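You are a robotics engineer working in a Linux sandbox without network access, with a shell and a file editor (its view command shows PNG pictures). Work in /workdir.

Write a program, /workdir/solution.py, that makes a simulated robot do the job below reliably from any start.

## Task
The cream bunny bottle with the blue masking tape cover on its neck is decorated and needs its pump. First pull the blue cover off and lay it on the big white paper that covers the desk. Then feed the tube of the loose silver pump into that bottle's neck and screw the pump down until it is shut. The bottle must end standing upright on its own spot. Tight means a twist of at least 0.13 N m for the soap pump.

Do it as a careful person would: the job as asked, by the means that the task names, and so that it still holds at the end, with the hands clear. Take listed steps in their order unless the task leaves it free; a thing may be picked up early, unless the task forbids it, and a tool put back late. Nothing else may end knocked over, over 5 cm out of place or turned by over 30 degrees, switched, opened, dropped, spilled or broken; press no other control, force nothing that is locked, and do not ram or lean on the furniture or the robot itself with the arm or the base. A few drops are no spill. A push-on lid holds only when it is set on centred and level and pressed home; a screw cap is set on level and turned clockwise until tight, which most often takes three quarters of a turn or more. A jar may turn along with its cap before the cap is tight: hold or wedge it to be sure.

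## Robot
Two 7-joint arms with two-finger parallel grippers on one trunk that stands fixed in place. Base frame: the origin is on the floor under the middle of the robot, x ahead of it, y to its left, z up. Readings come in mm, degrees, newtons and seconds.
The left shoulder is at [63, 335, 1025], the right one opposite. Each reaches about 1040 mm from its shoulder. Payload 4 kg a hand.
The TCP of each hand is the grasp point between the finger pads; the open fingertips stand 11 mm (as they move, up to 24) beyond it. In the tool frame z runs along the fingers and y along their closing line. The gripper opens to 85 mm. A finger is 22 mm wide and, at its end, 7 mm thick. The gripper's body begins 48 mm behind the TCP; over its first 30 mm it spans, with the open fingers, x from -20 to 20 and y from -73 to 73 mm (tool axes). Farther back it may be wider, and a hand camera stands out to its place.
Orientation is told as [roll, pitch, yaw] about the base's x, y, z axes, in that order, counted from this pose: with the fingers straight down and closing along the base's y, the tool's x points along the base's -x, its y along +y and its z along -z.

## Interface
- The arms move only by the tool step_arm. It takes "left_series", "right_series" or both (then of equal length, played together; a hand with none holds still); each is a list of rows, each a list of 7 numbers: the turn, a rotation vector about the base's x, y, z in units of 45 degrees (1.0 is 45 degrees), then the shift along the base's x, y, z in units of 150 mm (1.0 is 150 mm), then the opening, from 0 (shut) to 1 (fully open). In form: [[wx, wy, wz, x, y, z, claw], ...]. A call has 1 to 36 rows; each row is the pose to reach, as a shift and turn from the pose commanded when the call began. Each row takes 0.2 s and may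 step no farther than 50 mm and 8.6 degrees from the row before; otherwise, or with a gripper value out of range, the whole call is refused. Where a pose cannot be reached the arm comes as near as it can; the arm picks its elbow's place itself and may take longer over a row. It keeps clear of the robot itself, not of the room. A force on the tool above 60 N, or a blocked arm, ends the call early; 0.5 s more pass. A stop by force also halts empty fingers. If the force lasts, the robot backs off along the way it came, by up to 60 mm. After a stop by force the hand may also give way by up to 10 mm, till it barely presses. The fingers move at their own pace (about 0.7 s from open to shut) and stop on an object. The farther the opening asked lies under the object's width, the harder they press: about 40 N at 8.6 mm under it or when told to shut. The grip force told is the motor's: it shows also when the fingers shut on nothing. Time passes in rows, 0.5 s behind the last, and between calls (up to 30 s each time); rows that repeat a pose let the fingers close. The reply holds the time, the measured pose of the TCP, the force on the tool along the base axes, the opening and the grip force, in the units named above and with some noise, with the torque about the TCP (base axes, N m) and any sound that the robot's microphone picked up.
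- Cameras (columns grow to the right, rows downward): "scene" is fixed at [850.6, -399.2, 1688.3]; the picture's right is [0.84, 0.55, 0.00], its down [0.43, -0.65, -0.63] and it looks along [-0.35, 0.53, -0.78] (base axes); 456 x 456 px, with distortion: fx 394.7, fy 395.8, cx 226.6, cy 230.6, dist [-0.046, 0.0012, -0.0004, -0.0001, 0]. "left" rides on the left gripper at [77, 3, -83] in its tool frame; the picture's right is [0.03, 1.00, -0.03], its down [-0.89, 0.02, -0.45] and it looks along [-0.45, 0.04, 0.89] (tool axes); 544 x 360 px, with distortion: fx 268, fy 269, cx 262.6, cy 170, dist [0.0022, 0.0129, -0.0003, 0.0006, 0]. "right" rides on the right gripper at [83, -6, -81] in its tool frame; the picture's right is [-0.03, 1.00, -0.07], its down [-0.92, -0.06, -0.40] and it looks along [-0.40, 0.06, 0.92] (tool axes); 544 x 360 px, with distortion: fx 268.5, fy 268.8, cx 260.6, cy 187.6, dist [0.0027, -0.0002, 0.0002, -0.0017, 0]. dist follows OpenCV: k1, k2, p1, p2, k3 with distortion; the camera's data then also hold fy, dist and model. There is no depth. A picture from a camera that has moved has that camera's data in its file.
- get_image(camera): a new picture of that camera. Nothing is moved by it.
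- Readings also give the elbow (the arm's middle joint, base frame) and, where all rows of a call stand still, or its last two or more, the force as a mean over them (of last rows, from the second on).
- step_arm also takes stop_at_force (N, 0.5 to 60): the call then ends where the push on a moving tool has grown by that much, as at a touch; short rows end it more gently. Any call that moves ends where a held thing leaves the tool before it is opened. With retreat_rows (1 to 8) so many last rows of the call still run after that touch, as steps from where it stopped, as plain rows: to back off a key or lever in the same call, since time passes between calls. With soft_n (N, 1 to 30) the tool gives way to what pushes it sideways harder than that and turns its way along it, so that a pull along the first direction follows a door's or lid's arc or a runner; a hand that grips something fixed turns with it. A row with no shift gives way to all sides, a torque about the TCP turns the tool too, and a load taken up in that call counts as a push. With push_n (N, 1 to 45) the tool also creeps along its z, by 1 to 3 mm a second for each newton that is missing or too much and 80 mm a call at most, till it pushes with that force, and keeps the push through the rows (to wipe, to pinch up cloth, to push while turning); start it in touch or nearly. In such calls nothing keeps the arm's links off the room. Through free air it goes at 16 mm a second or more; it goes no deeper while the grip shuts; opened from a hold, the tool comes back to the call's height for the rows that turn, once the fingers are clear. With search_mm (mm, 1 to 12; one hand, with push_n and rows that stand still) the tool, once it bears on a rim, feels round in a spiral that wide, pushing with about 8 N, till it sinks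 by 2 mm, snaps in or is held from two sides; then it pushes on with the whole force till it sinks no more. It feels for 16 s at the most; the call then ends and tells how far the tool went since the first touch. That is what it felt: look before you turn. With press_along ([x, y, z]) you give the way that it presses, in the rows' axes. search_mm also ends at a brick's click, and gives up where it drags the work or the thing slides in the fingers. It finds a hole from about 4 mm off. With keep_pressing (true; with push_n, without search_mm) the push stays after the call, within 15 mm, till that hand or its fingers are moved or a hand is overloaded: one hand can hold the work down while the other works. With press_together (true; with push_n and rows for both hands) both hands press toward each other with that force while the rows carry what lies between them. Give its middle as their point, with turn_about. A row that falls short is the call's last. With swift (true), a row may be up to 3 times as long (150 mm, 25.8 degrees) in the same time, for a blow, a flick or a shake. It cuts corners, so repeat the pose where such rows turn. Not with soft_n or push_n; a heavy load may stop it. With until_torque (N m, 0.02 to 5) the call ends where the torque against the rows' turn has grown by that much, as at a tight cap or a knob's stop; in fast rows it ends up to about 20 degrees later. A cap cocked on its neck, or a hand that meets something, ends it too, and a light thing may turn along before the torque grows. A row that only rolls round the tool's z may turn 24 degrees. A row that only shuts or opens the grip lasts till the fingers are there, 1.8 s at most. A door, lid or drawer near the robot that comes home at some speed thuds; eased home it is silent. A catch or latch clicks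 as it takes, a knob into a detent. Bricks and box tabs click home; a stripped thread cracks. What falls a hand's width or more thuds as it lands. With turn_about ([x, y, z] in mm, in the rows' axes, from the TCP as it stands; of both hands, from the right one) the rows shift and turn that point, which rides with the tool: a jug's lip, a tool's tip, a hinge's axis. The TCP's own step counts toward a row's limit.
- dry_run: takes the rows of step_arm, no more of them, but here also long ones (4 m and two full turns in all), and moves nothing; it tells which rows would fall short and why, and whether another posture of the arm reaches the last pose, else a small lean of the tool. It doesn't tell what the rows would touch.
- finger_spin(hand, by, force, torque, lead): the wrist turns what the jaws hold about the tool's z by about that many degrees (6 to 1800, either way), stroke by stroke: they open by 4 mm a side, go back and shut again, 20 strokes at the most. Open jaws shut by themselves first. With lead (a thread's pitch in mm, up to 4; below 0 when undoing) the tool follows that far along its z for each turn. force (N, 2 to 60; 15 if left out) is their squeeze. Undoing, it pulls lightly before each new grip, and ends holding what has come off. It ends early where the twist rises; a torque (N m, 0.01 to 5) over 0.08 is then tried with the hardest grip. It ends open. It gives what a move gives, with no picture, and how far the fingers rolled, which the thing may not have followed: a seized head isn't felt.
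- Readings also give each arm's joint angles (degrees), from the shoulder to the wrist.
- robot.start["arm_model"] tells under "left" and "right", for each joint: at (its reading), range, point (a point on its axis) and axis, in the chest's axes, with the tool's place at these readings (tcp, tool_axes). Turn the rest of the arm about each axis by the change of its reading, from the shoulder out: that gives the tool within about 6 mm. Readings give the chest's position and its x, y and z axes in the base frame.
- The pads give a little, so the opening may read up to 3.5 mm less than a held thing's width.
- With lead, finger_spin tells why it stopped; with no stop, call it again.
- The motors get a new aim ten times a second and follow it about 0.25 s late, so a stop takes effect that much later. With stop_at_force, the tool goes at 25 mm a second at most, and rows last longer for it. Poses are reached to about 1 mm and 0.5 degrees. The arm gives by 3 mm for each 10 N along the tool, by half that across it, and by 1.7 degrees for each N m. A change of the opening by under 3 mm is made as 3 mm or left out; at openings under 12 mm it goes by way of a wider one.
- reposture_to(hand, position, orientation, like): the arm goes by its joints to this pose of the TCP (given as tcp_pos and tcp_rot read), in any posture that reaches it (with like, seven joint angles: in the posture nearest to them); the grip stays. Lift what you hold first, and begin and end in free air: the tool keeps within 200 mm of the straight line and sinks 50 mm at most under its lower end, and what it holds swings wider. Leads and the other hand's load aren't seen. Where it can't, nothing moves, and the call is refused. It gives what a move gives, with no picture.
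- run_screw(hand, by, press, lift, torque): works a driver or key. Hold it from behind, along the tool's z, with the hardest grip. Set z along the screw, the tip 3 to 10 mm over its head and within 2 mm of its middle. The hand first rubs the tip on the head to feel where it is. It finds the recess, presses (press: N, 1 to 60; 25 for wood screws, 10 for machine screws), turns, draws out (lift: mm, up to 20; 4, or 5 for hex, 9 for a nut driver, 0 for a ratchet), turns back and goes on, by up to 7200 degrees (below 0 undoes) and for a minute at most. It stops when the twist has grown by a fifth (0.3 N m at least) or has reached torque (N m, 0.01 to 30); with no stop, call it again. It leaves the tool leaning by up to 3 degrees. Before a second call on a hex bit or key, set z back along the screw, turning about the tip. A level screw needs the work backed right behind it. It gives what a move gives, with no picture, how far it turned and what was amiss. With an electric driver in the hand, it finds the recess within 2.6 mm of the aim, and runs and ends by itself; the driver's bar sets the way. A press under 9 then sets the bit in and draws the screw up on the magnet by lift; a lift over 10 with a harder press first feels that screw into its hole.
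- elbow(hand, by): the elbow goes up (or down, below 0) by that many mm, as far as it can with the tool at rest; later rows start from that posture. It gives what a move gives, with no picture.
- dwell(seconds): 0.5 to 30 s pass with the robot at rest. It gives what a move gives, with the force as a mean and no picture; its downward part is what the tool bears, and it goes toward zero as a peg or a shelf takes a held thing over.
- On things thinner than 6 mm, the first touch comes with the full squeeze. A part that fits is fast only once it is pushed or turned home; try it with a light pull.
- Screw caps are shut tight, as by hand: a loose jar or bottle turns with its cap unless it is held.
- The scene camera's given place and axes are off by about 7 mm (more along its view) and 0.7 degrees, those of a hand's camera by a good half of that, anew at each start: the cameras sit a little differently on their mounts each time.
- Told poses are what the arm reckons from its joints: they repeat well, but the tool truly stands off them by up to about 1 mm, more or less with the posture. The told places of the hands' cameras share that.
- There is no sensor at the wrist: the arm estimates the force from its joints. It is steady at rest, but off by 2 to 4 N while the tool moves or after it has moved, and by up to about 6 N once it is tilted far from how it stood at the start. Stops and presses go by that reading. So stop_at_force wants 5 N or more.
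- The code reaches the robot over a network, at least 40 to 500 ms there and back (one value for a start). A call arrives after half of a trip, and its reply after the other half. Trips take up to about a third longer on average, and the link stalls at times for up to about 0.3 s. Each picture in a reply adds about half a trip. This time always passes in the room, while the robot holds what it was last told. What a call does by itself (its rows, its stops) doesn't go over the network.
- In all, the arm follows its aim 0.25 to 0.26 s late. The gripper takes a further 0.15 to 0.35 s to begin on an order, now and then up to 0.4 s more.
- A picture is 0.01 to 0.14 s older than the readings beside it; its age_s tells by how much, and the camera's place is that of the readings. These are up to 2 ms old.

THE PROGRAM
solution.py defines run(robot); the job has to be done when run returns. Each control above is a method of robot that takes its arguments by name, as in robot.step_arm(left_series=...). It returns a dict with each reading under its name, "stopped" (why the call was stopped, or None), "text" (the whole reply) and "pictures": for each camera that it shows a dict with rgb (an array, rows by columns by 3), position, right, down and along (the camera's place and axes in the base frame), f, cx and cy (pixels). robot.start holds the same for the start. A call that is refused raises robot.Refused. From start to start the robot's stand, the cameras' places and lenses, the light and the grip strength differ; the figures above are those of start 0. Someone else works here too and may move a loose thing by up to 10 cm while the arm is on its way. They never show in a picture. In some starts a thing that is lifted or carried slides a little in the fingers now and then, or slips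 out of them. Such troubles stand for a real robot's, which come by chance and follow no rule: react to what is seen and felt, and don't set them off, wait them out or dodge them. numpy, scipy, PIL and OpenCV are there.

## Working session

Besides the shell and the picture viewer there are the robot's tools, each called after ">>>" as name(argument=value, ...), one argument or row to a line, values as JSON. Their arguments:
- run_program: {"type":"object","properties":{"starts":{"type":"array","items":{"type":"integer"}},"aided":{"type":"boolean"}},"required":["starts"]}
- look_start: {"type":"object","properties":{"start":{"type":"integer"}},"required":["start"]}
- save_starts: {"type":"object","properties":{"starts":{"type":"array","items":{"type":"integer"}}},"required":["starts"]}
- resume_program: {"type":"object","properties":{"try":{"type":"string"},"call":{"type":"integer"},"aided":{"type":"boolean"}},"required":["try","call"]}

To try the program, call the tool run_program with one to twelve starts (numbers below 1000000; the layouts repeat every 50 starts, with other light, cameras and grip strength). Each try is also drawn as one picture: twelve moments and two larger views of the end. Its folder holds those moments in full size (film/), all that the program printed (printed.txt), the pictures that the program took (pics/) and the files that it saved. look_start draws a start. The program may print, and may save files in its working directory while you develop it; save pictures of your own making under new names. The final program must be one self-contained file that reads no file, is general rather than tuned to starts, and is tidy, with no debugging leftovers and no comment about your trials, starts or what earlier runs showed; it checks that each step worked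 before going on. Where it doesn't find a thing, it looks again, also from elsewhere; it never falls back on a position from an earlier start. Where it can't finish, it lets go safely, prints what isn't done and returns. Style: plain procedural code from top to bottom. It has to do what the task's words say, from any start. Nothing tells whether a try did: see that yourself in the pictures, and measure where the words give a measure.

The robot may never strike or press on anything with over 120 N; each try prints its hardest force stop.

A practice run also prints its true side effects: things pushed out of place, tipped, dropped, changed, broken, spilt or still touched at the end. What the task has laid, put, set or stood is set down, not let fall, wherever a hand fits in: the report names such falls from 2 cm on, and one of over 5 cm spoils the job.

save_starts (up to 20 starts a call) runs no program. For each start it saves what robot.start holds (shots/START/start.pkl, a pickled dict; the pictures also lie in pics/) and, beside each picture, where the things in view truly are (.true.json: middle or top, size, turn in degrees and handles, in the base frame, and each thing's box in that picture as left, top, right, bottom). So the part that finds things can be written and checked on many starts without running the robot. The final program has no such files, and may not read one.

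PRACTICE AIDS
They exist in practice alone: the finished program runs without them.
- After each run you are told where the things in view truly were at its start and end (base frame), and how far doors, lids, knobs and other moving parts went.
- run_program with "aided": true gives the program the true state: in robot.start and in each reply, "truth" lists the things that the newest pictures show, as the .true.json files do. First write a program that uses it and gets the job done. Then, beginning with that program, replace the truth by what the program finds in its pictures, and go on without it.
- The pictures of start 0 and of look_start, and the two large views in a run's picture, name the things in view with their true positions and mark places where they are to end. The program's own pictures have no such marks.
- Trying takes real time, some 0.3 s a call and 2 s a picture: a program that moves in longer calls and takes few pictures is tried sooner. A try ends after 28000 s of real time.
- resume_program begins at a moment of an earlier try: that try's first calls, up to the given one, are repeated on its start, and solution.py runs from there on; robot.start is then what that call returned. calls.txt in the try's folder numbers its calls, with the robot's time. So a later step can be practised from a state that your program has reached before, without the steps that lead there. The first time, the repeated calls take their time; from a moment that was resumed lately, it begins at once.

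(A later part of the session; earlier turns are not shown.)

View /workdir/dev/m0.png

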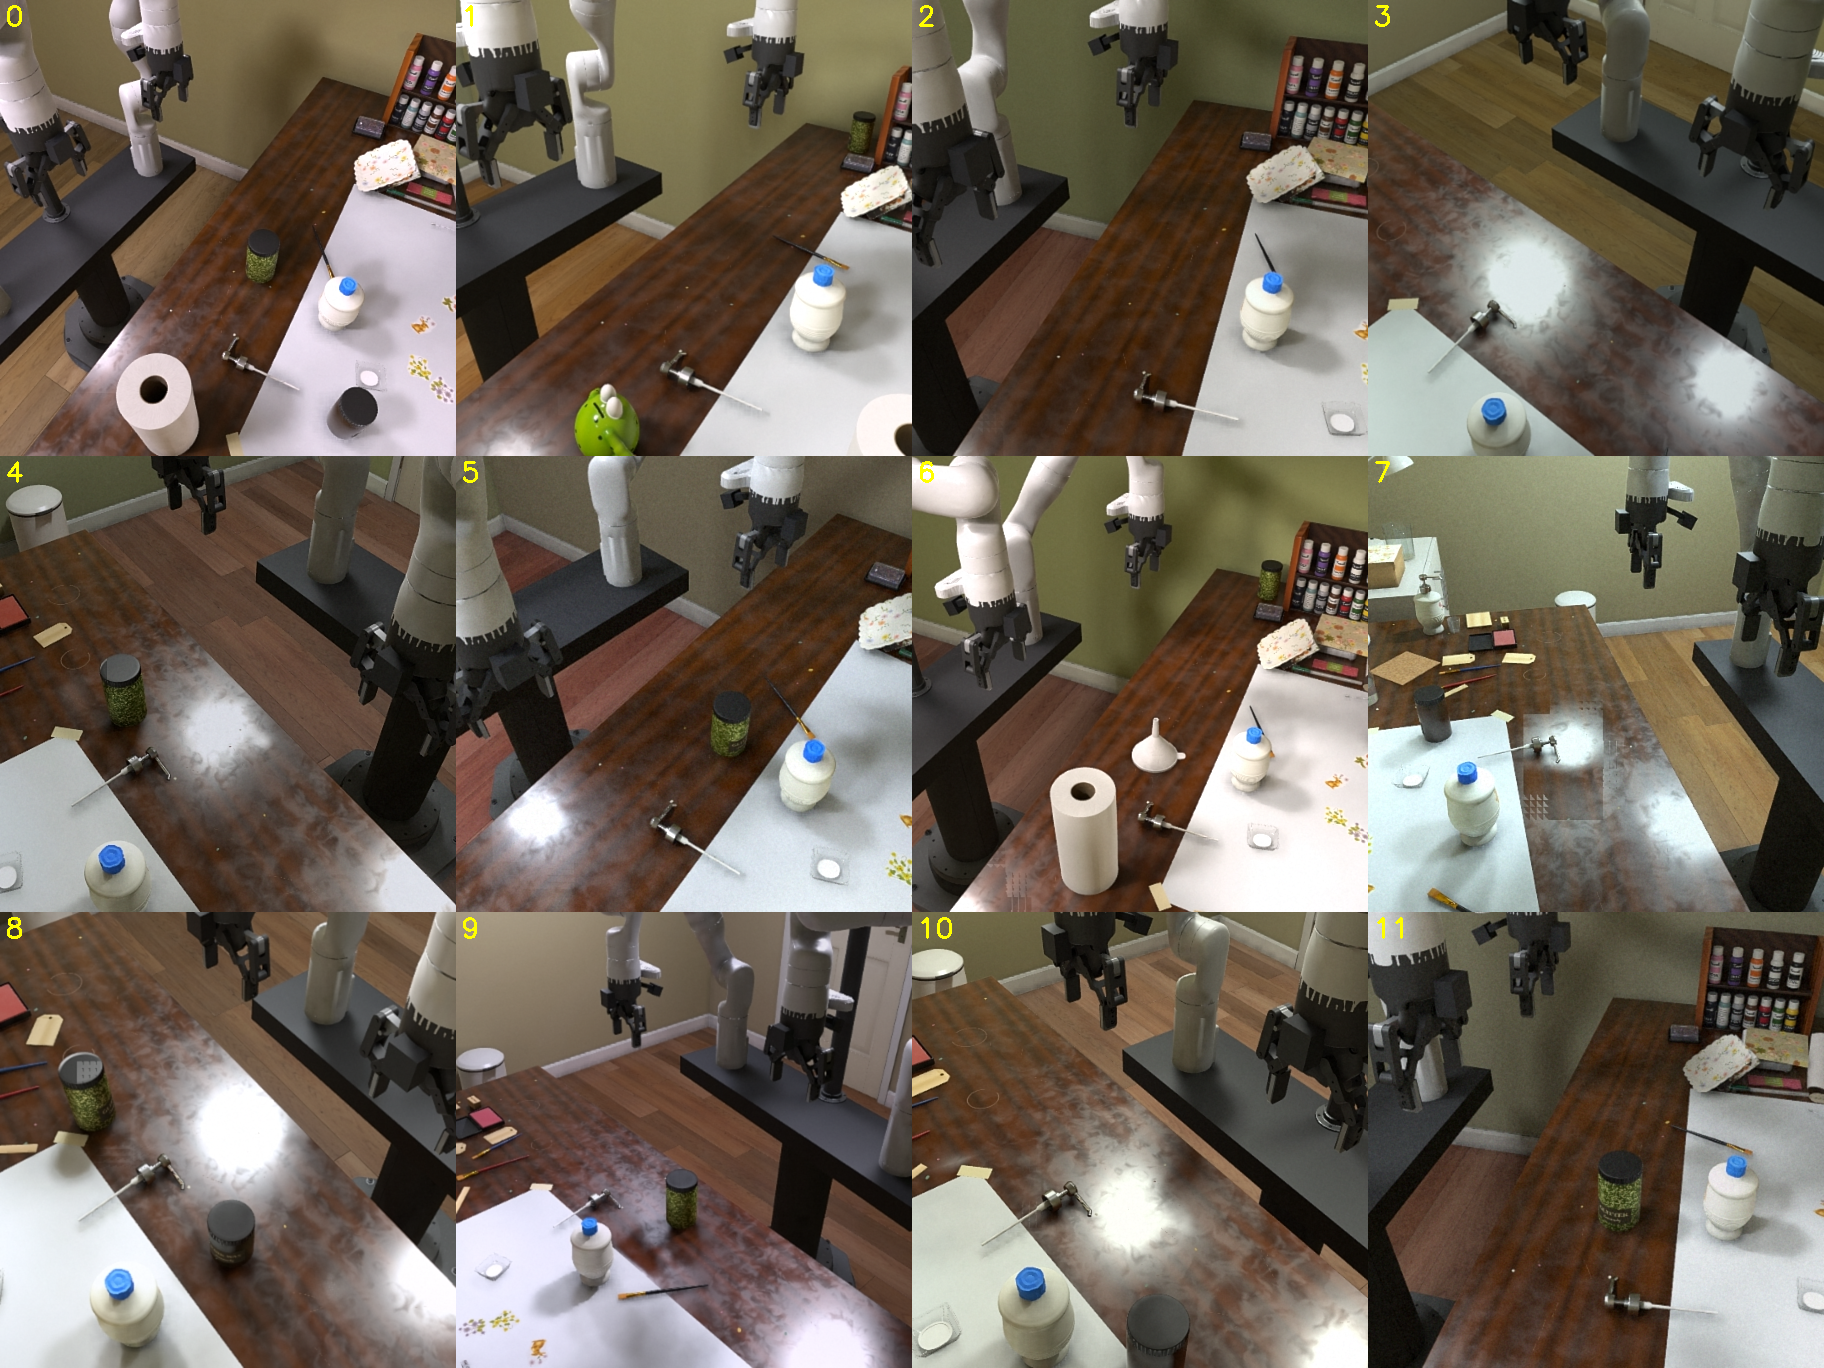

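View /workdir/dev/m12.png

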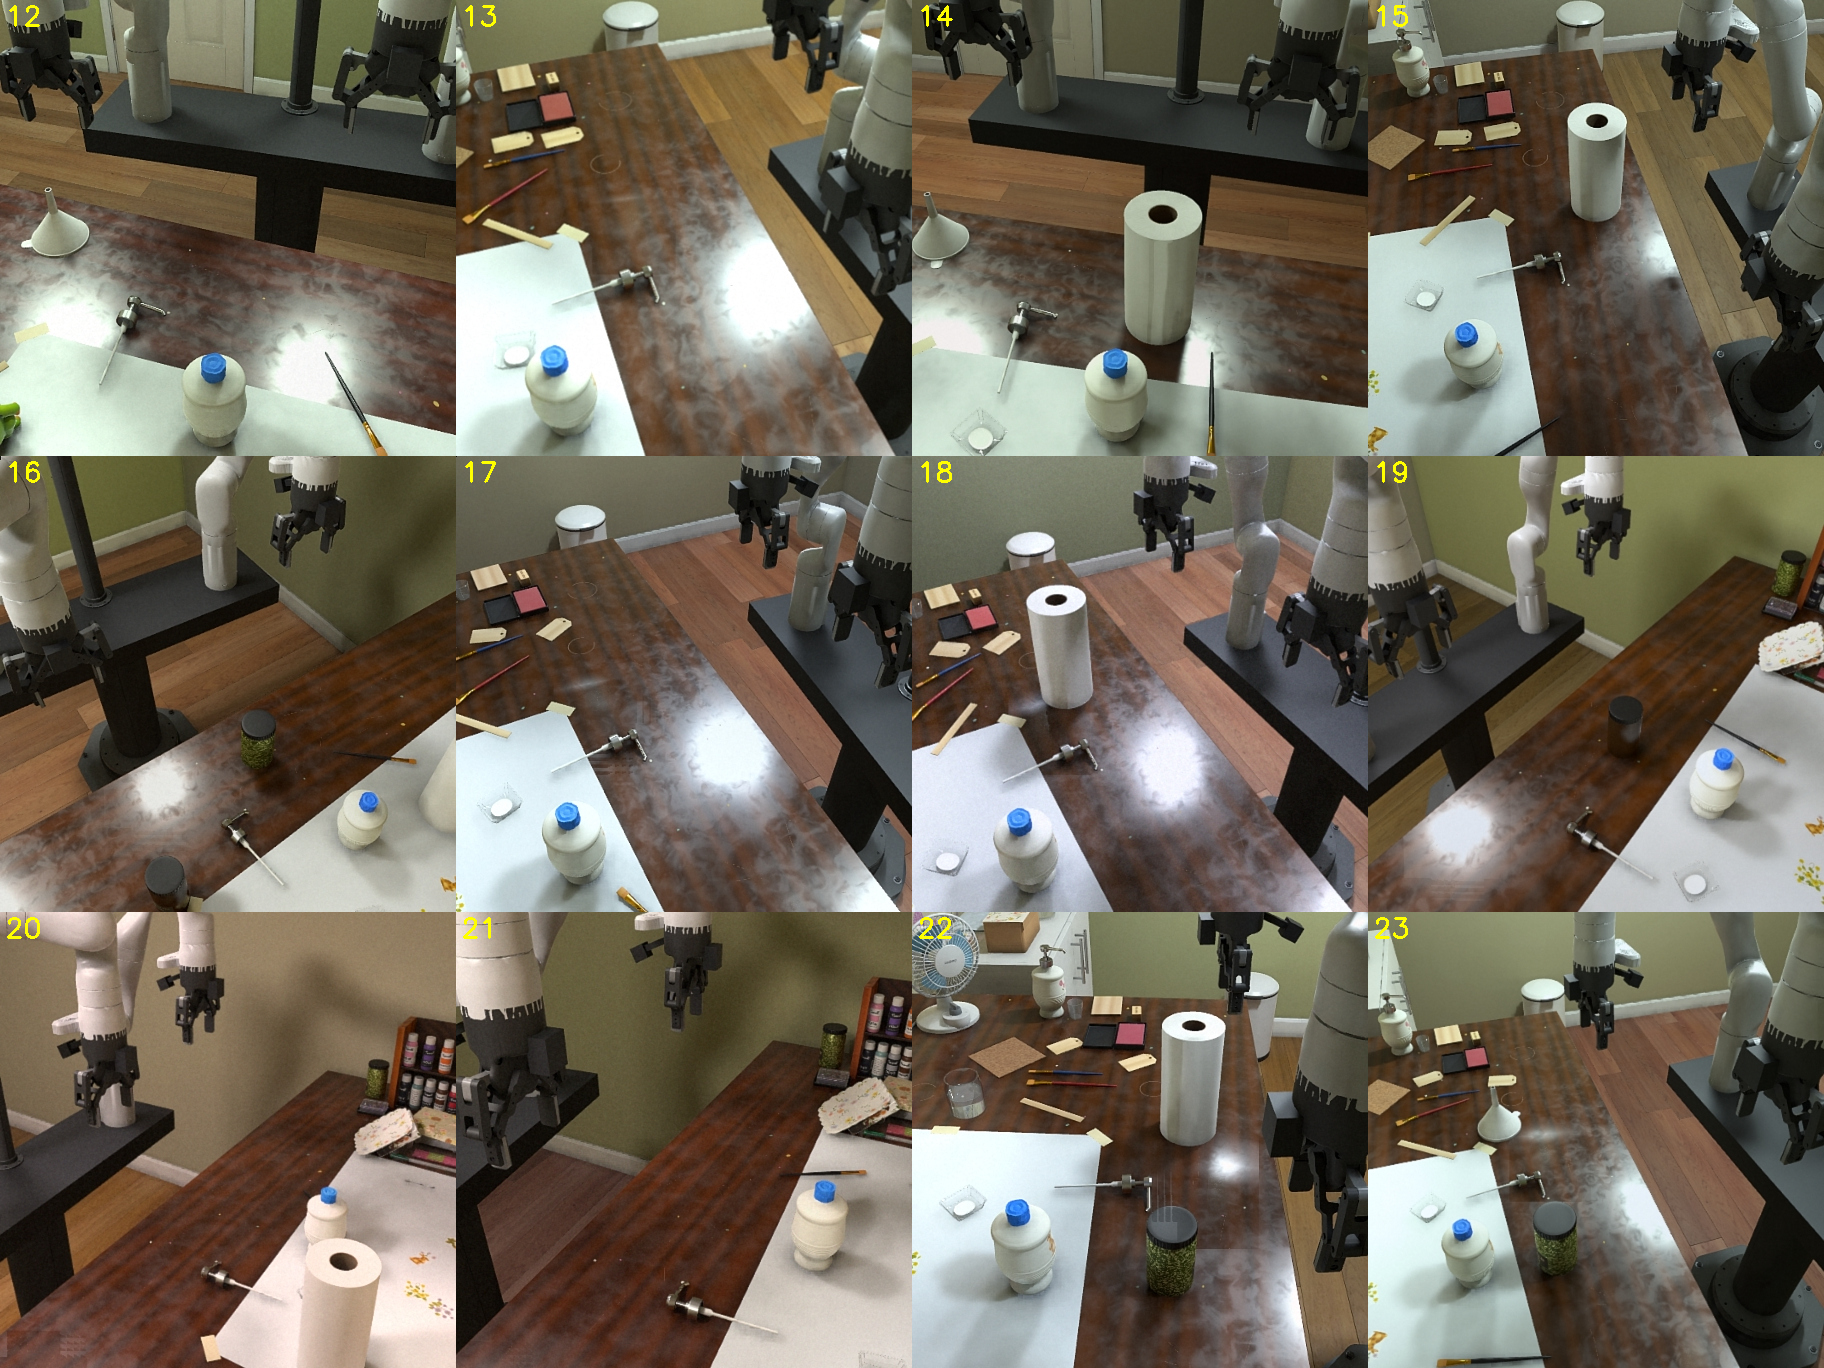

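View /workdir/dev/m24.png

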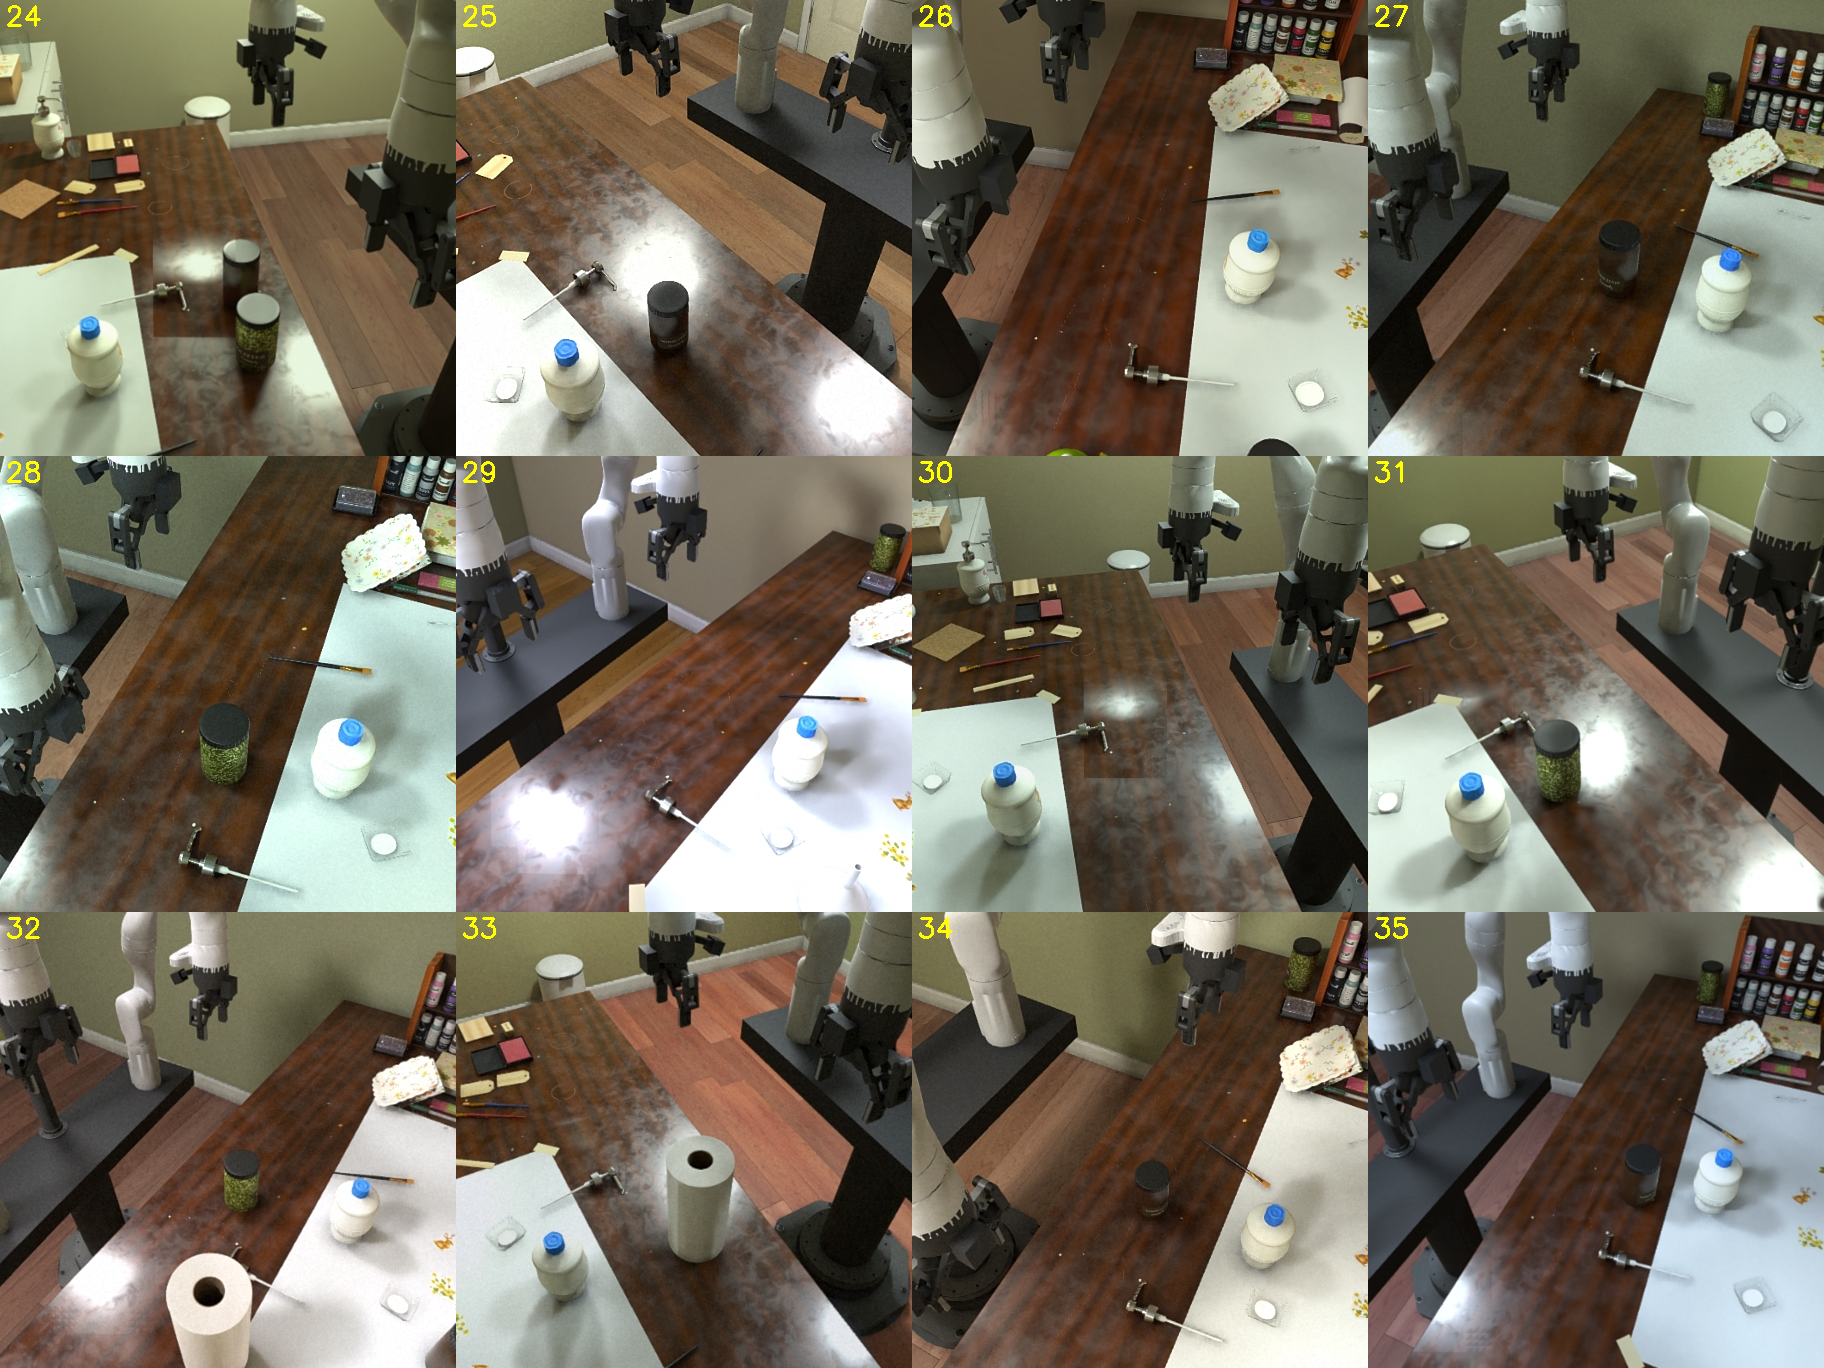

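View /workdir/dev/m36.png

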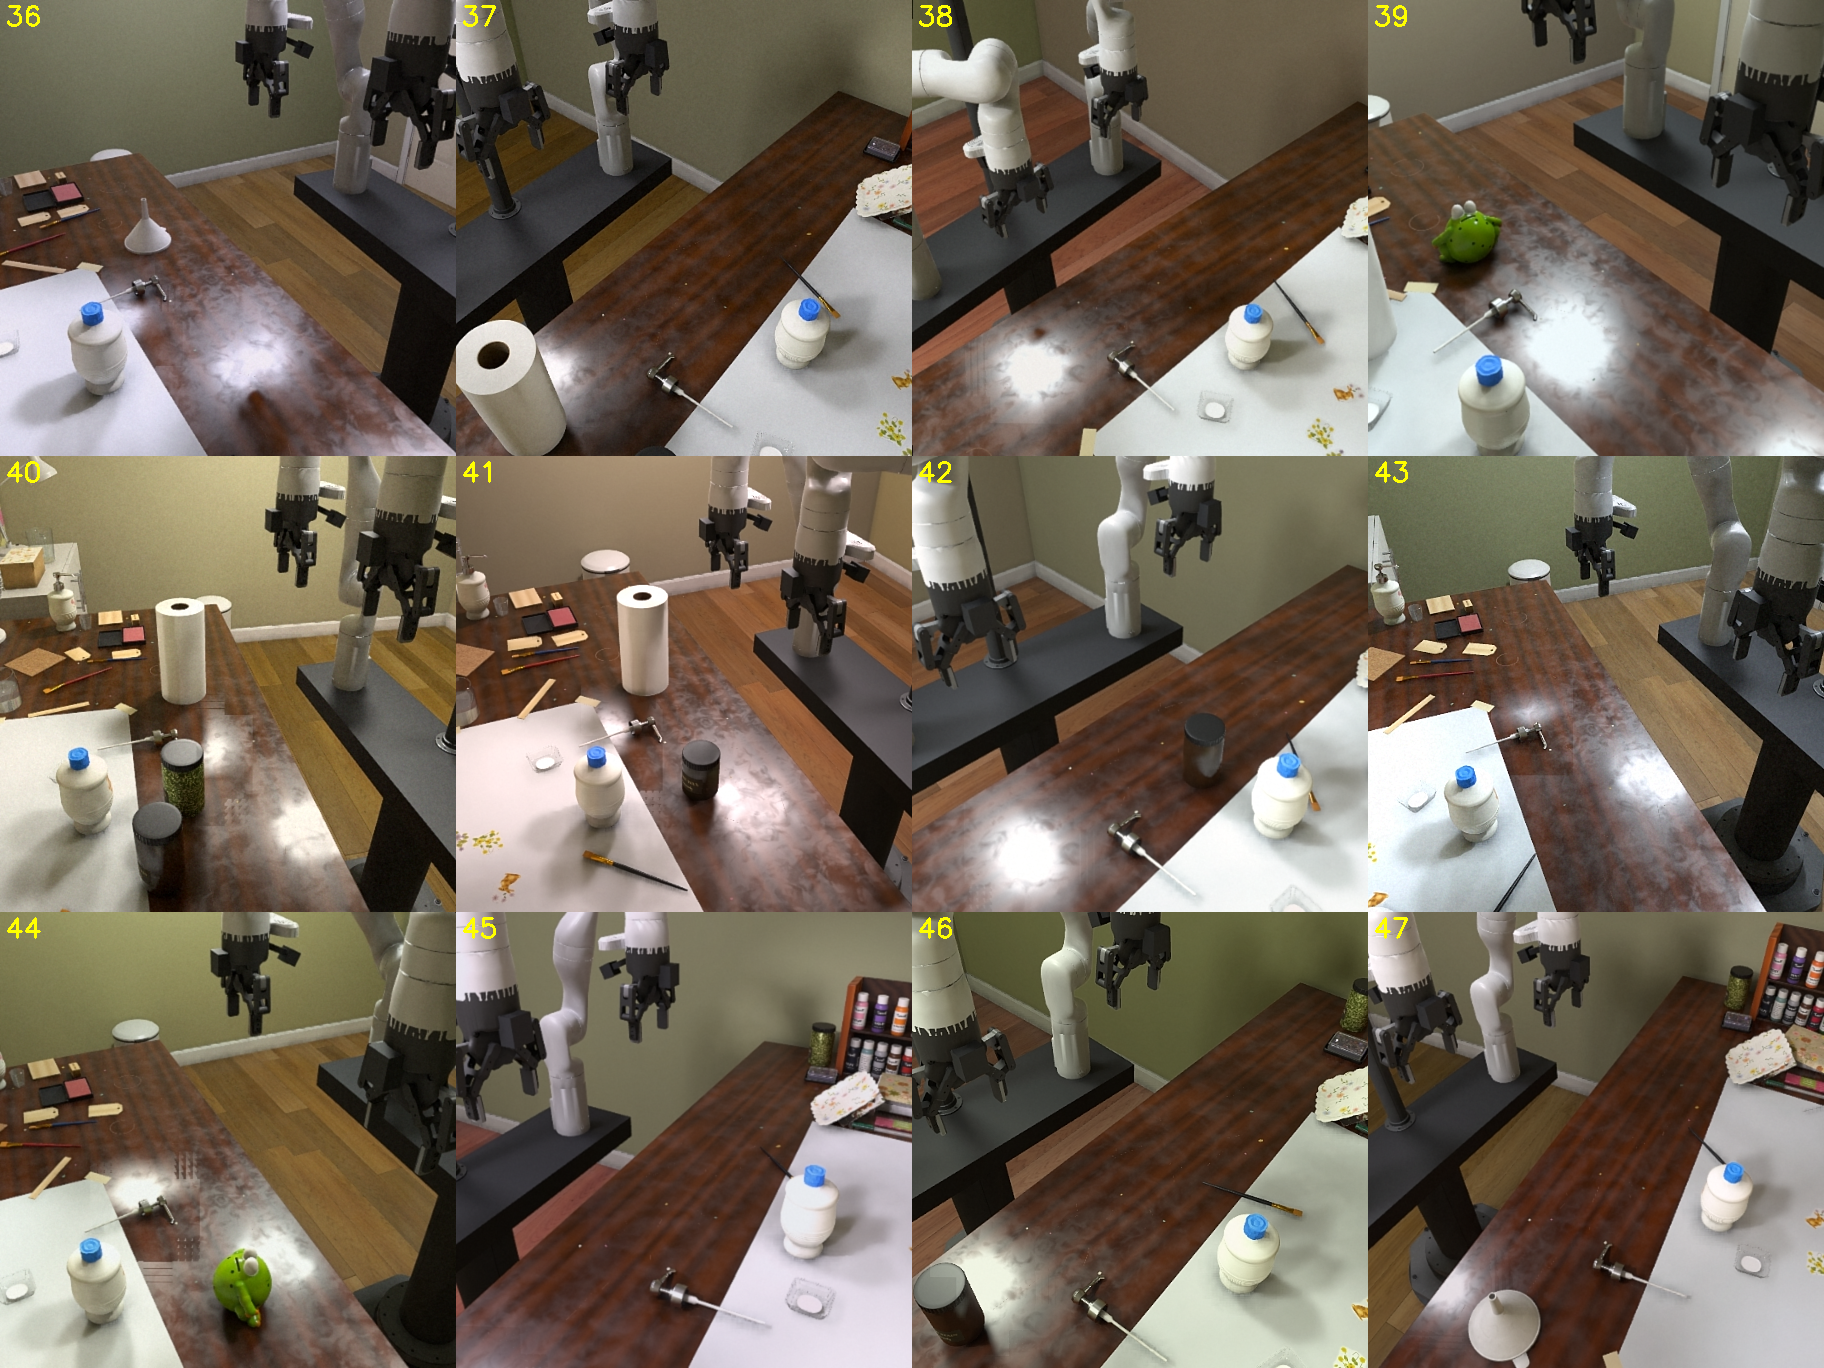

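```bash
cd /workdir; cat > dev/clutter.py <<'E'
import pickle,cv2,numpy as np,json
im=np.full((900,1100,3),255,np.uint8)
def P(x,y): return (int(550-y),int(400-x))
for i in range(50):
    T={}
    for c in ['scene','left','right']:
        for t in json.load(open(f'shots/{i}/pics/000_{c}.true.json'))['things']:
            T[t['name']]=t
    b=np.array(T['soap dispenser bottle']['centre'])
    out=[]
    for n,t in T.items():
        d=np.array(t['centre'])-b
        if 'size' in t and t['foot_top_z'][1]-t['foot_top_z'][0]>50 and 'bottle' not in n and 'pump' not in n:
            out.append((n[:8],int(d[0]),int(d[1]),int(t['size'][0]),int(t['foot_top_z'][1]-t['foot_top_z'][0])))
            col=(0,0,255) if 'roll' in n else (0,150,0)
            cv2.circle(im,P(d[0],d[1]),int(t['size'][0]/2),col,1); cv2.putText(im,str(i),P(d[0],d[1]+8),0,0.4,col)
        if 'pump' in n: cv2.circle(im,P(d[0],d[1]),3,(0,0,0),-1)
    print(i,out)
cv2.circle(im,P(0,0),43,(255,0,0),2)
cv2.imwrite('dev/clutter.png',im)
E
python3 dev/clutter.py
```

```text
0 [('glitter ', -219, 24, 77, 128), ('kitchen ', -185, -409, 120, 245)]
1 [('frog mon', -127, -349, 124, 111), ('scallope', -74, 491, 151, 103), ('wrapped ', -47, 504, 113, 89)]
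2 []
3 []
4 [('glitter ', -181, -309, 70, 117)]
5 [('glitter ', -163, 1, 65, 109), ('scallope', -97, 484, 154, 107), ('wrapped ', -73, 496, 111, 89), ('kitchen ', 175, 229, 107, 221)]
6 [('kitchen ', -184, -342, 107, 220), ('funnel', -200, -16, 120, 111)]
7 []
8 [('glitter ', -134, -373, 74, 123), ('dark wax', -177, -15, 68, 87)]
9 [('glitter ', -236, -45, 68, 113)]
10 [('wood sta', -96, 115, 72, 128)]
11 [('glitter ', -180, -19, 71, 119)]
12 [('funnel', -285, -383, 124, 111), ('frog mon', 104, -291, 124, 106)]
13 []
14 [('kitchen ', -188, 18, 104, 214), ('funnel', -264, -393, 119, 110)]
15 [('kitchen ', -323, -350, 121, 249)]
16 [('wood sta', -81, -343, 62, 110), ('glitter ', -248, -56, 68, 114)]
17 []
18 [('kitchen ', -227, -385, 117, 240)]
19 [('wood sta', -221, 25, 71, 124)]
20 []
21 []
22 [('kitchen ', -262, -344, 108, 222), ('glitter ', -201, 7, 68, 114)]
23 [('funnel', -139, -392, 124, 123), ('glitter ', -151, 21, 75, 125)]
24 [('wood sta', -277, -115, 67, 118), ('glitter ', -257, 24, 69, 116)]
25 [('wood sta', -171, 3, 62, 109)]
26 [('frog mon', -186, -406, 131, 115)]
27 [('wood sta', -200, 30, 77, 136)]
28 [('glitter ', -183, -45, 78, 130)]
29 []
30 []
31 [('glitter ', -158, -48, 76, 127)]
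32 [('glitter ', -249, -30, 78, 129)]
33 [('kitchen ', -236, 16, 104, 214)]
34 [('wood sta', -209, -10, 60, 105), ('scallope', -64, 474, 152, 103), ('wrapped ', -37, 486, 116, 91)]
35 [('wood sta', -152, -51, 75, 132)]
36 [('funnel', -175, -396, 127, 113)]
37 [('kitchen ', -290, -403, 117, 241)]
38 []
39 [('frog mon', -159, -345, 126, 107)]
40 [('kitchen ', -241, -391, 116, 237), ('glitter ', -170, -3, 74, 123)]
41 [('kitchen ', -221, -378, 116, 238), ('dark wax', -198, 6, 72, 93)]
42 [('wood sta', -160, -11, 71, 125)]
43 []
44 [('frog mon', -202, 66, 123, 107)]
45 []
46 [('wood sta', -262, -384, 72, 128)]
47 []
48 [('glitter ', -103, -375, 69, 114)]
49 [('frog mon', -157, 171, 118, 102), ('funnel', -1, -369, 123, 116)]
```

View /workdir/dev/clutter.png

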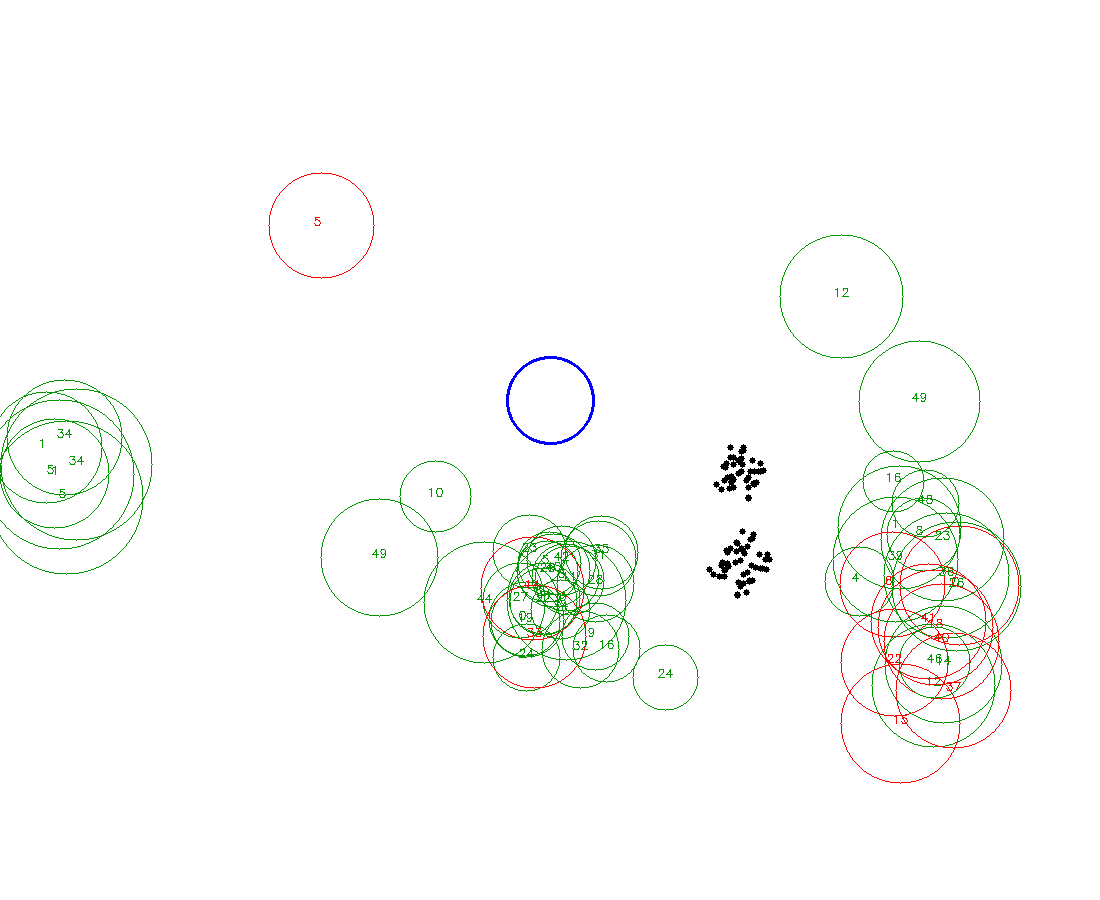

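```bash
cd /workdir; cat > dev/lib0.py <<'E'
import numpy as np, cv2, pickle, time
from scipy.spatial.transform import Rotation as Rot
DOWN=np.diag([-1.,1,-1])
S={}
def unit(v):
    v=np.asarray(v,float); return v/np.linalg.norm(v)
def pose(h,r=None):
    r=r or S['r']
    return np.array(r[h+'_tcp_pos'],float),Rot.from_euler('xyz',r[h+'_tcp_rot'],degrees=True).as_matrix()@DOWN
def init(robot):
    S['robot']=robot; S['r']=robot.start; S['T']={}
    for h in('left','right'):
        S[h]=list(pose(h))+[min(1,robot.start[h+'_finger_gap']/85) if robot.start[h+'_gripper_force']<3 else 0]
    note(robot.start)
def note(r):
    if 'left_tcp_pos' in r: S['r']=r
    t=r.get('truth')
    if t:
        if isinstance(t,dict): t=t.get('things',[])
        for x in t: S['T'][x['name']]=x
    return r
def move(h,p=None,R=None,g=None,step=40,turn=7.5,**kw):
    p0,R0,g0=S[h]
    p=p0 if p is None else np.array(p,float); R=R0 if R is None else R; g=g0 if g is None else g
    w=Rot.from_matrix(R@R0.T).as_rotvec(degrees=True); d=p-p0
    n=int(max(1,np.ceil(np.linalg.norm(d)/step),np.ceil(np.linalg.norm(w)/turn)))
    k=0
    while k<n:
        m=min(36,n-k)
        rows=[[*map(float,w*i/n/45),*map(float,d*i/n/150),float(g)] for i in range(1,m+1)]
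        r=note(S['robot'].step_arm(**{h+'_series':rows},**kw)); k+=m
        if r['stopped']:
            print('STOP',r['stopped']); S[h]=list(pose(h))+[g]; return r
    S[h]=[p,R,g]
    e=np.linalg.norm(pose(h)[0]-p)
    if e>3: print('short',h,e,r['text'])
    return r
def frame(z,x):
    z=unit(z); y=unit(np.cross(z,x)); return np.column_stack([np.cross(y,z),y,z])
def aim(az,pitch):
    a,b=np.radians([az,pitch]); d=np.array([np.cos(a),np.sin(a),0])
    return d*np.cos(b)-np.array([0,0,1])*np.sin(b)
def pic(c):
    r=note(S['robot'].get_image(camera=c)); return r['pictures'][c]
def show(h,tag=''):
    r=S['r']; print(tag,h,r['t'],r[h+'_tcp_pos'],r[h+'_tcp_rot'],'F',r[h+'_force'],'M',r[h+'_wrist_torque'],'gap',r[h+'_finger_gap'],r[h+'_gripper_force'],'q',r[h+'_joint angles'])
E
cat > dev/e1.py <<'E'
def run(robot):
    init(robot)
    print(robot.start['truth'])
    print([a for a in dir(robot) if not a.startswith('_')])
    T=S['T']; b=np.array(T['soap dispenser bottle']['centre']); z0=T['soap dispenser bottle']['foot_top_z'][0]
    pu=np.array(T['soap pump']['centre'])
    r=move('right',[pu[0]-70,pu[1],z0+250]); print(r['text'],r.keys(),r['pictures'].keys())
    r=robot.get_image(camera='right'); print(r['text'],r.keys())
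    move('right',[pu[0]-40,pu[1],z0+130]); pic('right')
    move('right',[pu[0]-55,pu[1],z0+60]); pic('right'); pic('scene')
    move('right',[pu[0]-55,pu[1],z0+250])
    R=frame(aim(-70,20),[0,0,1])
    p=np.array([b[0],b[1],z0+50])-R[:,2]*110
    r=note(robot.reposture_to(hand='left',position=list(p+[0,0,200]),orientation=list(Rot.from_matrix(R@DOWN).as_euler('xyz',degrees=True))))
    print(r['text']); S['left']=[p+[0,0,200],R,1]
    pic('left');pic('scene')
    move('left',p); show('left'); pic('left'); pic('scene')
    r=robot.dry_run(left_series=[[0,0,0,1,0,0,1],[0,0,0,3,0,0,1]]); print(r)
    move('right',[b[0],b[1],z0+230]); show('right'); pic('right'); pic('left'); pic('scene')
E
cat dev/lib0.py dev/e1.py > solution.py
```

```text
(no output)
```

>>> run_program(
  starts=[1],
  aided=true,
)

```text
start 1: the program ran to its end; ended at 29 s after 19 calls; force stops 0; side effects: none; picture: runs/005_start1/film.png
truly, at the start (base frame, mm): soap dispenser bottle middle [744.0, 154.0, 803.0], turned -86.0 degrees; flat paintbrush middle [631.0, 383.0, 734.0], turned -5.0 degrees; masking tape cover middle [744.0, 154.0, 870.0], turned -86.0 degrees; frog money bank middle [617.0, -195.0, 787.0], turned 161.0 degrees; soap pump plunger middle [598.0, -43.0, 745.0], slid to -0.0 (shut 0.0, open 12.0); soap pump middle [686.0, -37.0, 745.0], turned -85.0 degrees; scalloped paper plate middle [670.0, 645.0, 776.0], turned -62.0 degrees; wrapped napkin pack middle [697.0, 658.0, 775.0], turned -61.0 degrees; gel pen cap middle [736.0, 611.0, 736.0], turned 97.0 degrees
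truly, at the end (base frame, mm): soap dispenser bottle middle [744.0, 154.0, 803.0], turned -86.0 degrees; masking tape cover middle [744.0, 154.0, 870.0], turned -86.0 degrees; flat paintbrush middle [631.0, 383.0, 734.0], turned -5.0 degrees; bunny cut-out middle [922.0, 254.0, 731.0], its own corners [[897.0, 235.0, 731.0], [918.0, 226.0, 731.0], [945.0, 271.0, 731.0], [914.0, 277.0, 731.0]], 100% lying open; soap pump middle [686.0, -37.0, 745.0], turned -85.0 degrees; soap pump plunger middle [598.0, -43.0, 745.0], slid to -0.0 (shut 0.0, open 12.0); yellow flower cut-out middle [941.0, 153.0, 731.0], its own corners [[923.0, 134.0, 731.0], [962.0, 134.0, 731.0], [964.0, 159.0, 731.0], [921.0, 173.0, 731.0]], 100% lying open; frog money bank middle [617.0, -195.0, 787.0], turned 161.0 degrees; pink flower cut-out middle [966.0, 346.0, 731.0], its own corners [[941.0, 330.0, 731.0], [973.0, 324.0, 731.0], [979.0, 372.0, 731.0], [965.0, 375.0, 731.0]], 100% lying open; glue dish middle [906.0, 49.0, 741.0], turned 14.0 degrees; lilac flower cut-out middle [997.0, 133.0, 731.0], its own corners [[975.0, 120.0, 731.0], [1009.0, 111.0, 731.0], [1018.0, 144.0, 731.0], [982.0, 159.0, 731.0]], 100% lying open; acrylic block middle [1033.0, 205.0, 736.0], turned 23.0 degrees; kitchen roll middle [945.0, -120.0, 842.0], turned 94.0 degrees; gel pen cap middle [736.0, 611.0, 736.0], turned 97.0 degrees; chalk paint jar middle [1031.0, 475.0, 782.0], turned -17.0 degrees; gel pen middle [808.0, 620.0, 736.0], turned 97.0 degrees
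truly, parts that move: soap pump plunger slides from 0 (shut) to 12 (open) mm: -0 at the start, -0 to -0 on the way, -0 at the end
134.0, 731.0], [964.0, 159.0, 731.0], [921.0, 173.0, 731.0]], 'lies_open': 1.0}, {'name': 'glue dish', 'centre': [906.0, 49.0, 741.0], 'size': [59.0, 54.0, 19.0], 'yaw': 14.0, 'tilt': 0, 'foot_top_z': [731.0, 750.0]}, {'name': 'lilac flower cut-out', 'centre': [997.0, 133.0, 731.0], 'corners': [[1018.0, 144.0, 731.0], [982.0, 159.0, 731.0], [971.0, 127.0, 731.0], [1009.0, 111.0, 731.0]], 'top_z': 731.0, 'own_corners': [[975.0, 120.0, 731.0], [1009.0, 111.0, 731.0], [1018.0, 144.0, 731.0], [982.0, 159.0, 731.0]], 'lies_open': 1.0}, {'name': 'acrylic block', 'centre': [1033.0, 205.0, 736.0], 'size': [24.0, 16.0, 10.0], 'yaw': 23.0, 'tilt': 0, 'foot_top_z': [731.0, 741.0]}, {'name': 'kitchen roll', 'centre': [945.0, -120.0, 842.0], 'size': [108.0, 108.0, 222.0], 'yaw': 94.0, 'tilt': 0, 'foot_top_z': [731.0, 953.0]}, {'name': 'gel pen cap', 'centre': [736.0, 611.0, 736.0], 'size': [11.0, 11.0, 49.0], 'yaw': 97.0, 'tilt': 90, 'foot_top_z': [729.0, 743.0]}, {'name': 'wooden stir stick', 'centre': [841.0, -259.0, 732.0], 'size': [140.0, 16.0, 2.0], 'yaw': -26.0, 'tilt': 0, 'foot_top_z': [731.0, 733.0]}, {'name': 'gel pen', 'centre': [808.0, 620.0, 736.0], 'size': [11.0, 11.0, 179.0], 'yaw': 97.0, 'tilt': 90, 'foot_top_z': [728.0, 743.0]}, {'name': 'scalloped paper plate', 'centre': [670.0, 645.0, 776.0], 'size': [151.0, 160.0, 9.0], 'yaw': -62.0, 'tilt': 36, 'foot_top_z': [725.0, 828.0]}], 'pictures': {}}
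short right 166.8582632056321 t: 27.0
left_tcp_pos: [708.5, 251.3, 818.5]
left_tcp_rot: [-0.3, 70.0, 109.7]
left_force: [1.8, -0.3, -1.3]
left_wrist_torque: [-0.33, -0.18, -0.28]
left_finger_gap: 85.2
left_gripper_force: 0.1
left_joint angles: [-20.9, 69.2, -2.5, 73.8, 103.8, -72.4, -39.1]
left_elbow: [424.8, 475.0, 1175.0]
right_tcp_pos: [658.4, 11.4, 974.4]
right_tcp_rot: [0.2, -0.1, 0.0]
right_force: [0.0, 1.4, 1.3]
right_wrist_torque: [-0.26, 0.08, 0.03]
right_finger_gap: 85.2
right_gripper_force: 0.1
right_joint angles: [29.4, 69.1, -21.2, 1.5, 20.9, 109.3, 150.0]
right_elbow: [404.9, -142.9, 1177.0]
right hand out of reach, approached as far as the arm can: row 2 (row 2: joint 4 at its end (1 is at the shoulder); short by 18.0 mm and 0.0 degrees)
right joints allow a turn about the tool's z of: [320.0, -20.0]
chest position: [-0.2, -0.0, 1024.8]
chest axes: [[1.0, 0.0, 0.0], [0.0, 1.0, 0.0], [0.0, 0.0, 1.0]]
 right 27.0 [658.4, 11.4, 974.4] [0.2, -0.1, 0.0] F [0.0, 1.4, 1.3] M [-0.26, 0.08, 0.03] gap 85.2 0.1 q [29.4, 69.1, -21.2, 1.5, 20.9, 109.3, 150.0]
```

```bash
cd /workdir/runs/005_start1; ls . pics film; cat calls.txt | cut -c1-200; cut -c1-700 printed.txt | head -80
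```

```text
.:
calls.txt
film
film.png
pics
printed.txt
solution.py

film:
00_0s.png
01_6s.png
02_6s.png
03_8s.png
04_20s.png
05_20s.png
06_21s.png
07_21s.png
08_24s.png
09_29s.png
10_29s.png
11_29s.png

pics:
000_left.json
000_left.png
000_right.json
000_right.png
000_scene.json
000_scene.png
002_right.json
002_right.png
004_right.json
004_right.png
007_right.json
007_right.png
008_scene.json
008_scene.png
012_left.json
012_left.png
013_scene.json
013_scene.png
015_left.json
015_left.png
016_scene.json
016_scene.png
019_right.json
019_right.png
020_left.json
020_left.png
021_scene.json
021_scene.png
1 2.0 s step_arm
2 2.4 s get_image
3 4.3 s step_arm
4 4.8 s get_image
5 6.5 s step_arm
6 6.9 s get_image
7 7.7 s get_image
8 10.6 s step_arm
9 20.1 s reposture_to
10 20.5 s get_image
11 21.2 s get_image
12 23.3 s step_arm
13 23.8 s get_image
14 24.5 s get_image
15 25.1 s dry_run
16 27.0 s step_arm
17 27.4 s get_image
18 28.1 s get_image
19 28.7 s get_image
[{'name': 'soap dispenser bottle', 'centre': [744.0, 154.0, 803.0], 'size': [83.0, 83.0, 145.0], 'yaw': -86.0, 'tilt': 0, 'foot_top_z': [731.0, 876.0]}, {'name': 'flat paintbrush', 'centre': [631.0, 383.0, 734.0], 'size': [184.0, 12.0, 7.0], 'yaw': -5.0, 'tilt': 1, 'foot_top_z': [730.0, 739.0]}, {'name': 'masking tape cover', 'centre': [744.0, 154.0, 870.0], 'size': [31.0, 31.0, 20.0], 'yaw': -86.0, 'tilt': 0, 'foot_top_z': [860.0, 880.0]}, {'name': 'frog money bank', 'centre': [617.0, -195.0, 787.0], 'size': [124.0, 82.0, 112.0], 'yaw': 161.0, 'tilt': 0, 'foot_top_z': [731.0, 842.0]}, {'name': 'soap pump plunger', 'centre': [598.0, -43.0, 745.0], 'handles': [[592.0, -53.0, 747.0]], 'moves':
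['Refused', 'start']
t: 2.0
left_tcp_pos: [518.6, 352.6, 1017.7]
left_tcp_rot: [0.0, -0.1, -0.1]
left_force: [0.4, -0.4, -0.2]
left_wrist_torque: [0.15, 0.07, 0.02]
left_finger_gap: 85.2
left_gripper_force: 0.0
left_joint angles: [35.3, 30.4, 62.1, 85.9, -27.1, 79.9, -151.6]
left_elbow: [243.0, 210.9, 1385.0]
right_tcp_pos: [615.2, -36.2, 980.0]
right_tcp_rot: [-0.1, 0.2, 0.0]
right_force: [0.2, 0.9, 1.0]
right_wrist_torque: [-0.12, 0.1, 0.05]
right_finger_gap: 85.2
right_gripper_force: 0.1
right_joint angles: [19.9, 50.5, -23.6, 43.3, 17.9, 89.0, 144.2]
right_elbow: [366.2, -225.0, 1294.0]
right joints allow a turn about the tool's z of: [340.0, -40.0]
chest position: [-0.3, -0.0, 1024.8]
chest axes: [[1.0, 0.0, 0.0001], [0.0, 1.0, 0.0], [-0.0001, 0.0, 1.0]] dict_keys(['stopped', 'text', 't', 'left_tcp_pos', 'left_tcp_rot', 'left_force', 'left_wrist_torque', 'left_finger_gap', 'left_gripper_force', 'left_joint angles', 'left_elbow', 'right_tcp_pos', 'right_tcp_rot', 'right_force', 'right_wrist_torque', 'right_finger_gap', 'right_gripper_force', 'right_joint angles', 'right_elbow', "right joints allow a turn about the tool's z of", 'chest position', 'chest axes', 'truth', 'pictures']) dict_keys([])
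taken dict_keys(['stopped', 'text', 'taken', 'truth', 'pictures'])
t: 20.1
left_tcp_pos: [708.8, 251.6, 1018.9]
left_tcp_rot: [-0.8, 70.2, 109.4]
left_force: [1.6, -0.2, -2.0]
left_wrist_torque: [-0.44, -0.34, -0.19]
left_finger_gap: 85.2
left_gripper_force: 0.1
left_joint angles: [-19.9, 49.5, -0.5, 74.1, 106.7, -78.4, -57.9]
left_elbow: [358.8, 443.9, 1298.0]
right_tcp_pos: [630.7, -37.1, 980.1]
right_tcp_rot: [0.0, 0.0, 0.0]
right_force: [-1.4, 0.1, 0.8]
right_wrist_torque: [-0.21, -0.19, 0.06]
right_finger_gap: 85.2
right_gripper_force: 0.1
right_joint angles: [20.0, 52.9, -24.1, 38.3, 19.0, 91.2, 145.3]
right_elbow: [375.9, -221.0, 1281.0]
chest position: [-0.2, -0.0, 1024.8]
chest axes: [[1.0, 0.0, 0.0], [0.0, 1.0, 0.0], [0.0, 0.0, 1.0]]
 left 23.3 [708.9, 251.0, 819.0] [-0.7, 70.3, 109.3] F [1.3, 0.0, -1.0] M [-0.24, -0.26, -0.06] gap 85.2 0.2 q [-21.0, 69.3, -2.6, 73.7, 103.8, -72.5, -39.0]
{'stopped': None, 'text': 'left hand would fall short: row 2 (row 2: joint 4 at its end (1 is at the shoulder); short by 296.0 mm and 0.0 degrees; no clear posture reaches the last pose from here)', 'left hand would fall short': 'row 2 (row 2: joint 4 at its end (1 is at the shoulder); short by 296.0 mm and 0.0 degrees; no clear posture reaches the last pose from here)', 'truth': [{'name': 'soap dispenser bottle', 'centre': [744.0, 154.0, 803.0], 'size': [83.0, 83.0, 145.0], 'yaw': -86.0, 'tilt': 0, 'foot_top_z': [731.0, 876.0]}, {'name': 'masking tape cover', 'centre': [744.0, 154.0, 870.0], 'size': [31.0, 31.0, 20.0], 'yaw': -86.0, 'tilt': 0, 'foot_top_z': [860.0, 880.0]}, {'name': 'flat p
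short right 166.8582632056321 t: 27.0
left_tcp_pos: [708.5, 251.3, 818.5]
left_tcp_rot: [-0.3, 70.0, 109.7]
left_force: [1.8, -0.3, -1.3]
left_wrist_torque: [-0.33, -0.18, -0.28]
left_finger_gap: 85.2
left_gripper_force: 0.1
left_joint angles: [-20.9, 69.2, -2.5, 73.8, 103.8, -72.4, -39.1]
left_elbow: [424.8, 475.0, 1175.0]
right_tcp_pos: [658.4, 11.4, 974.4]
right_tcp_rot: [0.2, -0.1, 0.0]
right_force: [0.0, 1.4, 1.3]
right_wrist_torque: [-0.26, 0.08, 0.03]
right_finger_gap: 85.2
right_gripper_force: 0.1
right_joint angles: [29.4, 69.1, -21.2, 1.5, 20.9, 109.3, 150.0]
right_elbow: [404.9, -142.9, 1177.0]
right hand out of reach, approached as far as the arm can: row 2 (row 2: joint 4 at its end (1 is at the shoulder); short by 18.0 mm and 0.0 degrees)
right joints allow a turn about the tool's z of: [320.0, -20.0]
chest position: [-0.2, -0.0, 1024.8]
chest axes: [[1.0, 0.0, 0.0], [0.0, 1.0, 0.0], [0.0, 0.0, 1.0]]
 right 27.0 [658.4, 11.4, 974.4] [0.2, -0.1, 0.0] F [0.0, 1.4, 1.3] M [-0.26, 0.08, 0.03] gap 85.2 0.1 q [29.4, 69.1, -21.2, 1.5, 20.9, 109.3, 150.0]
```

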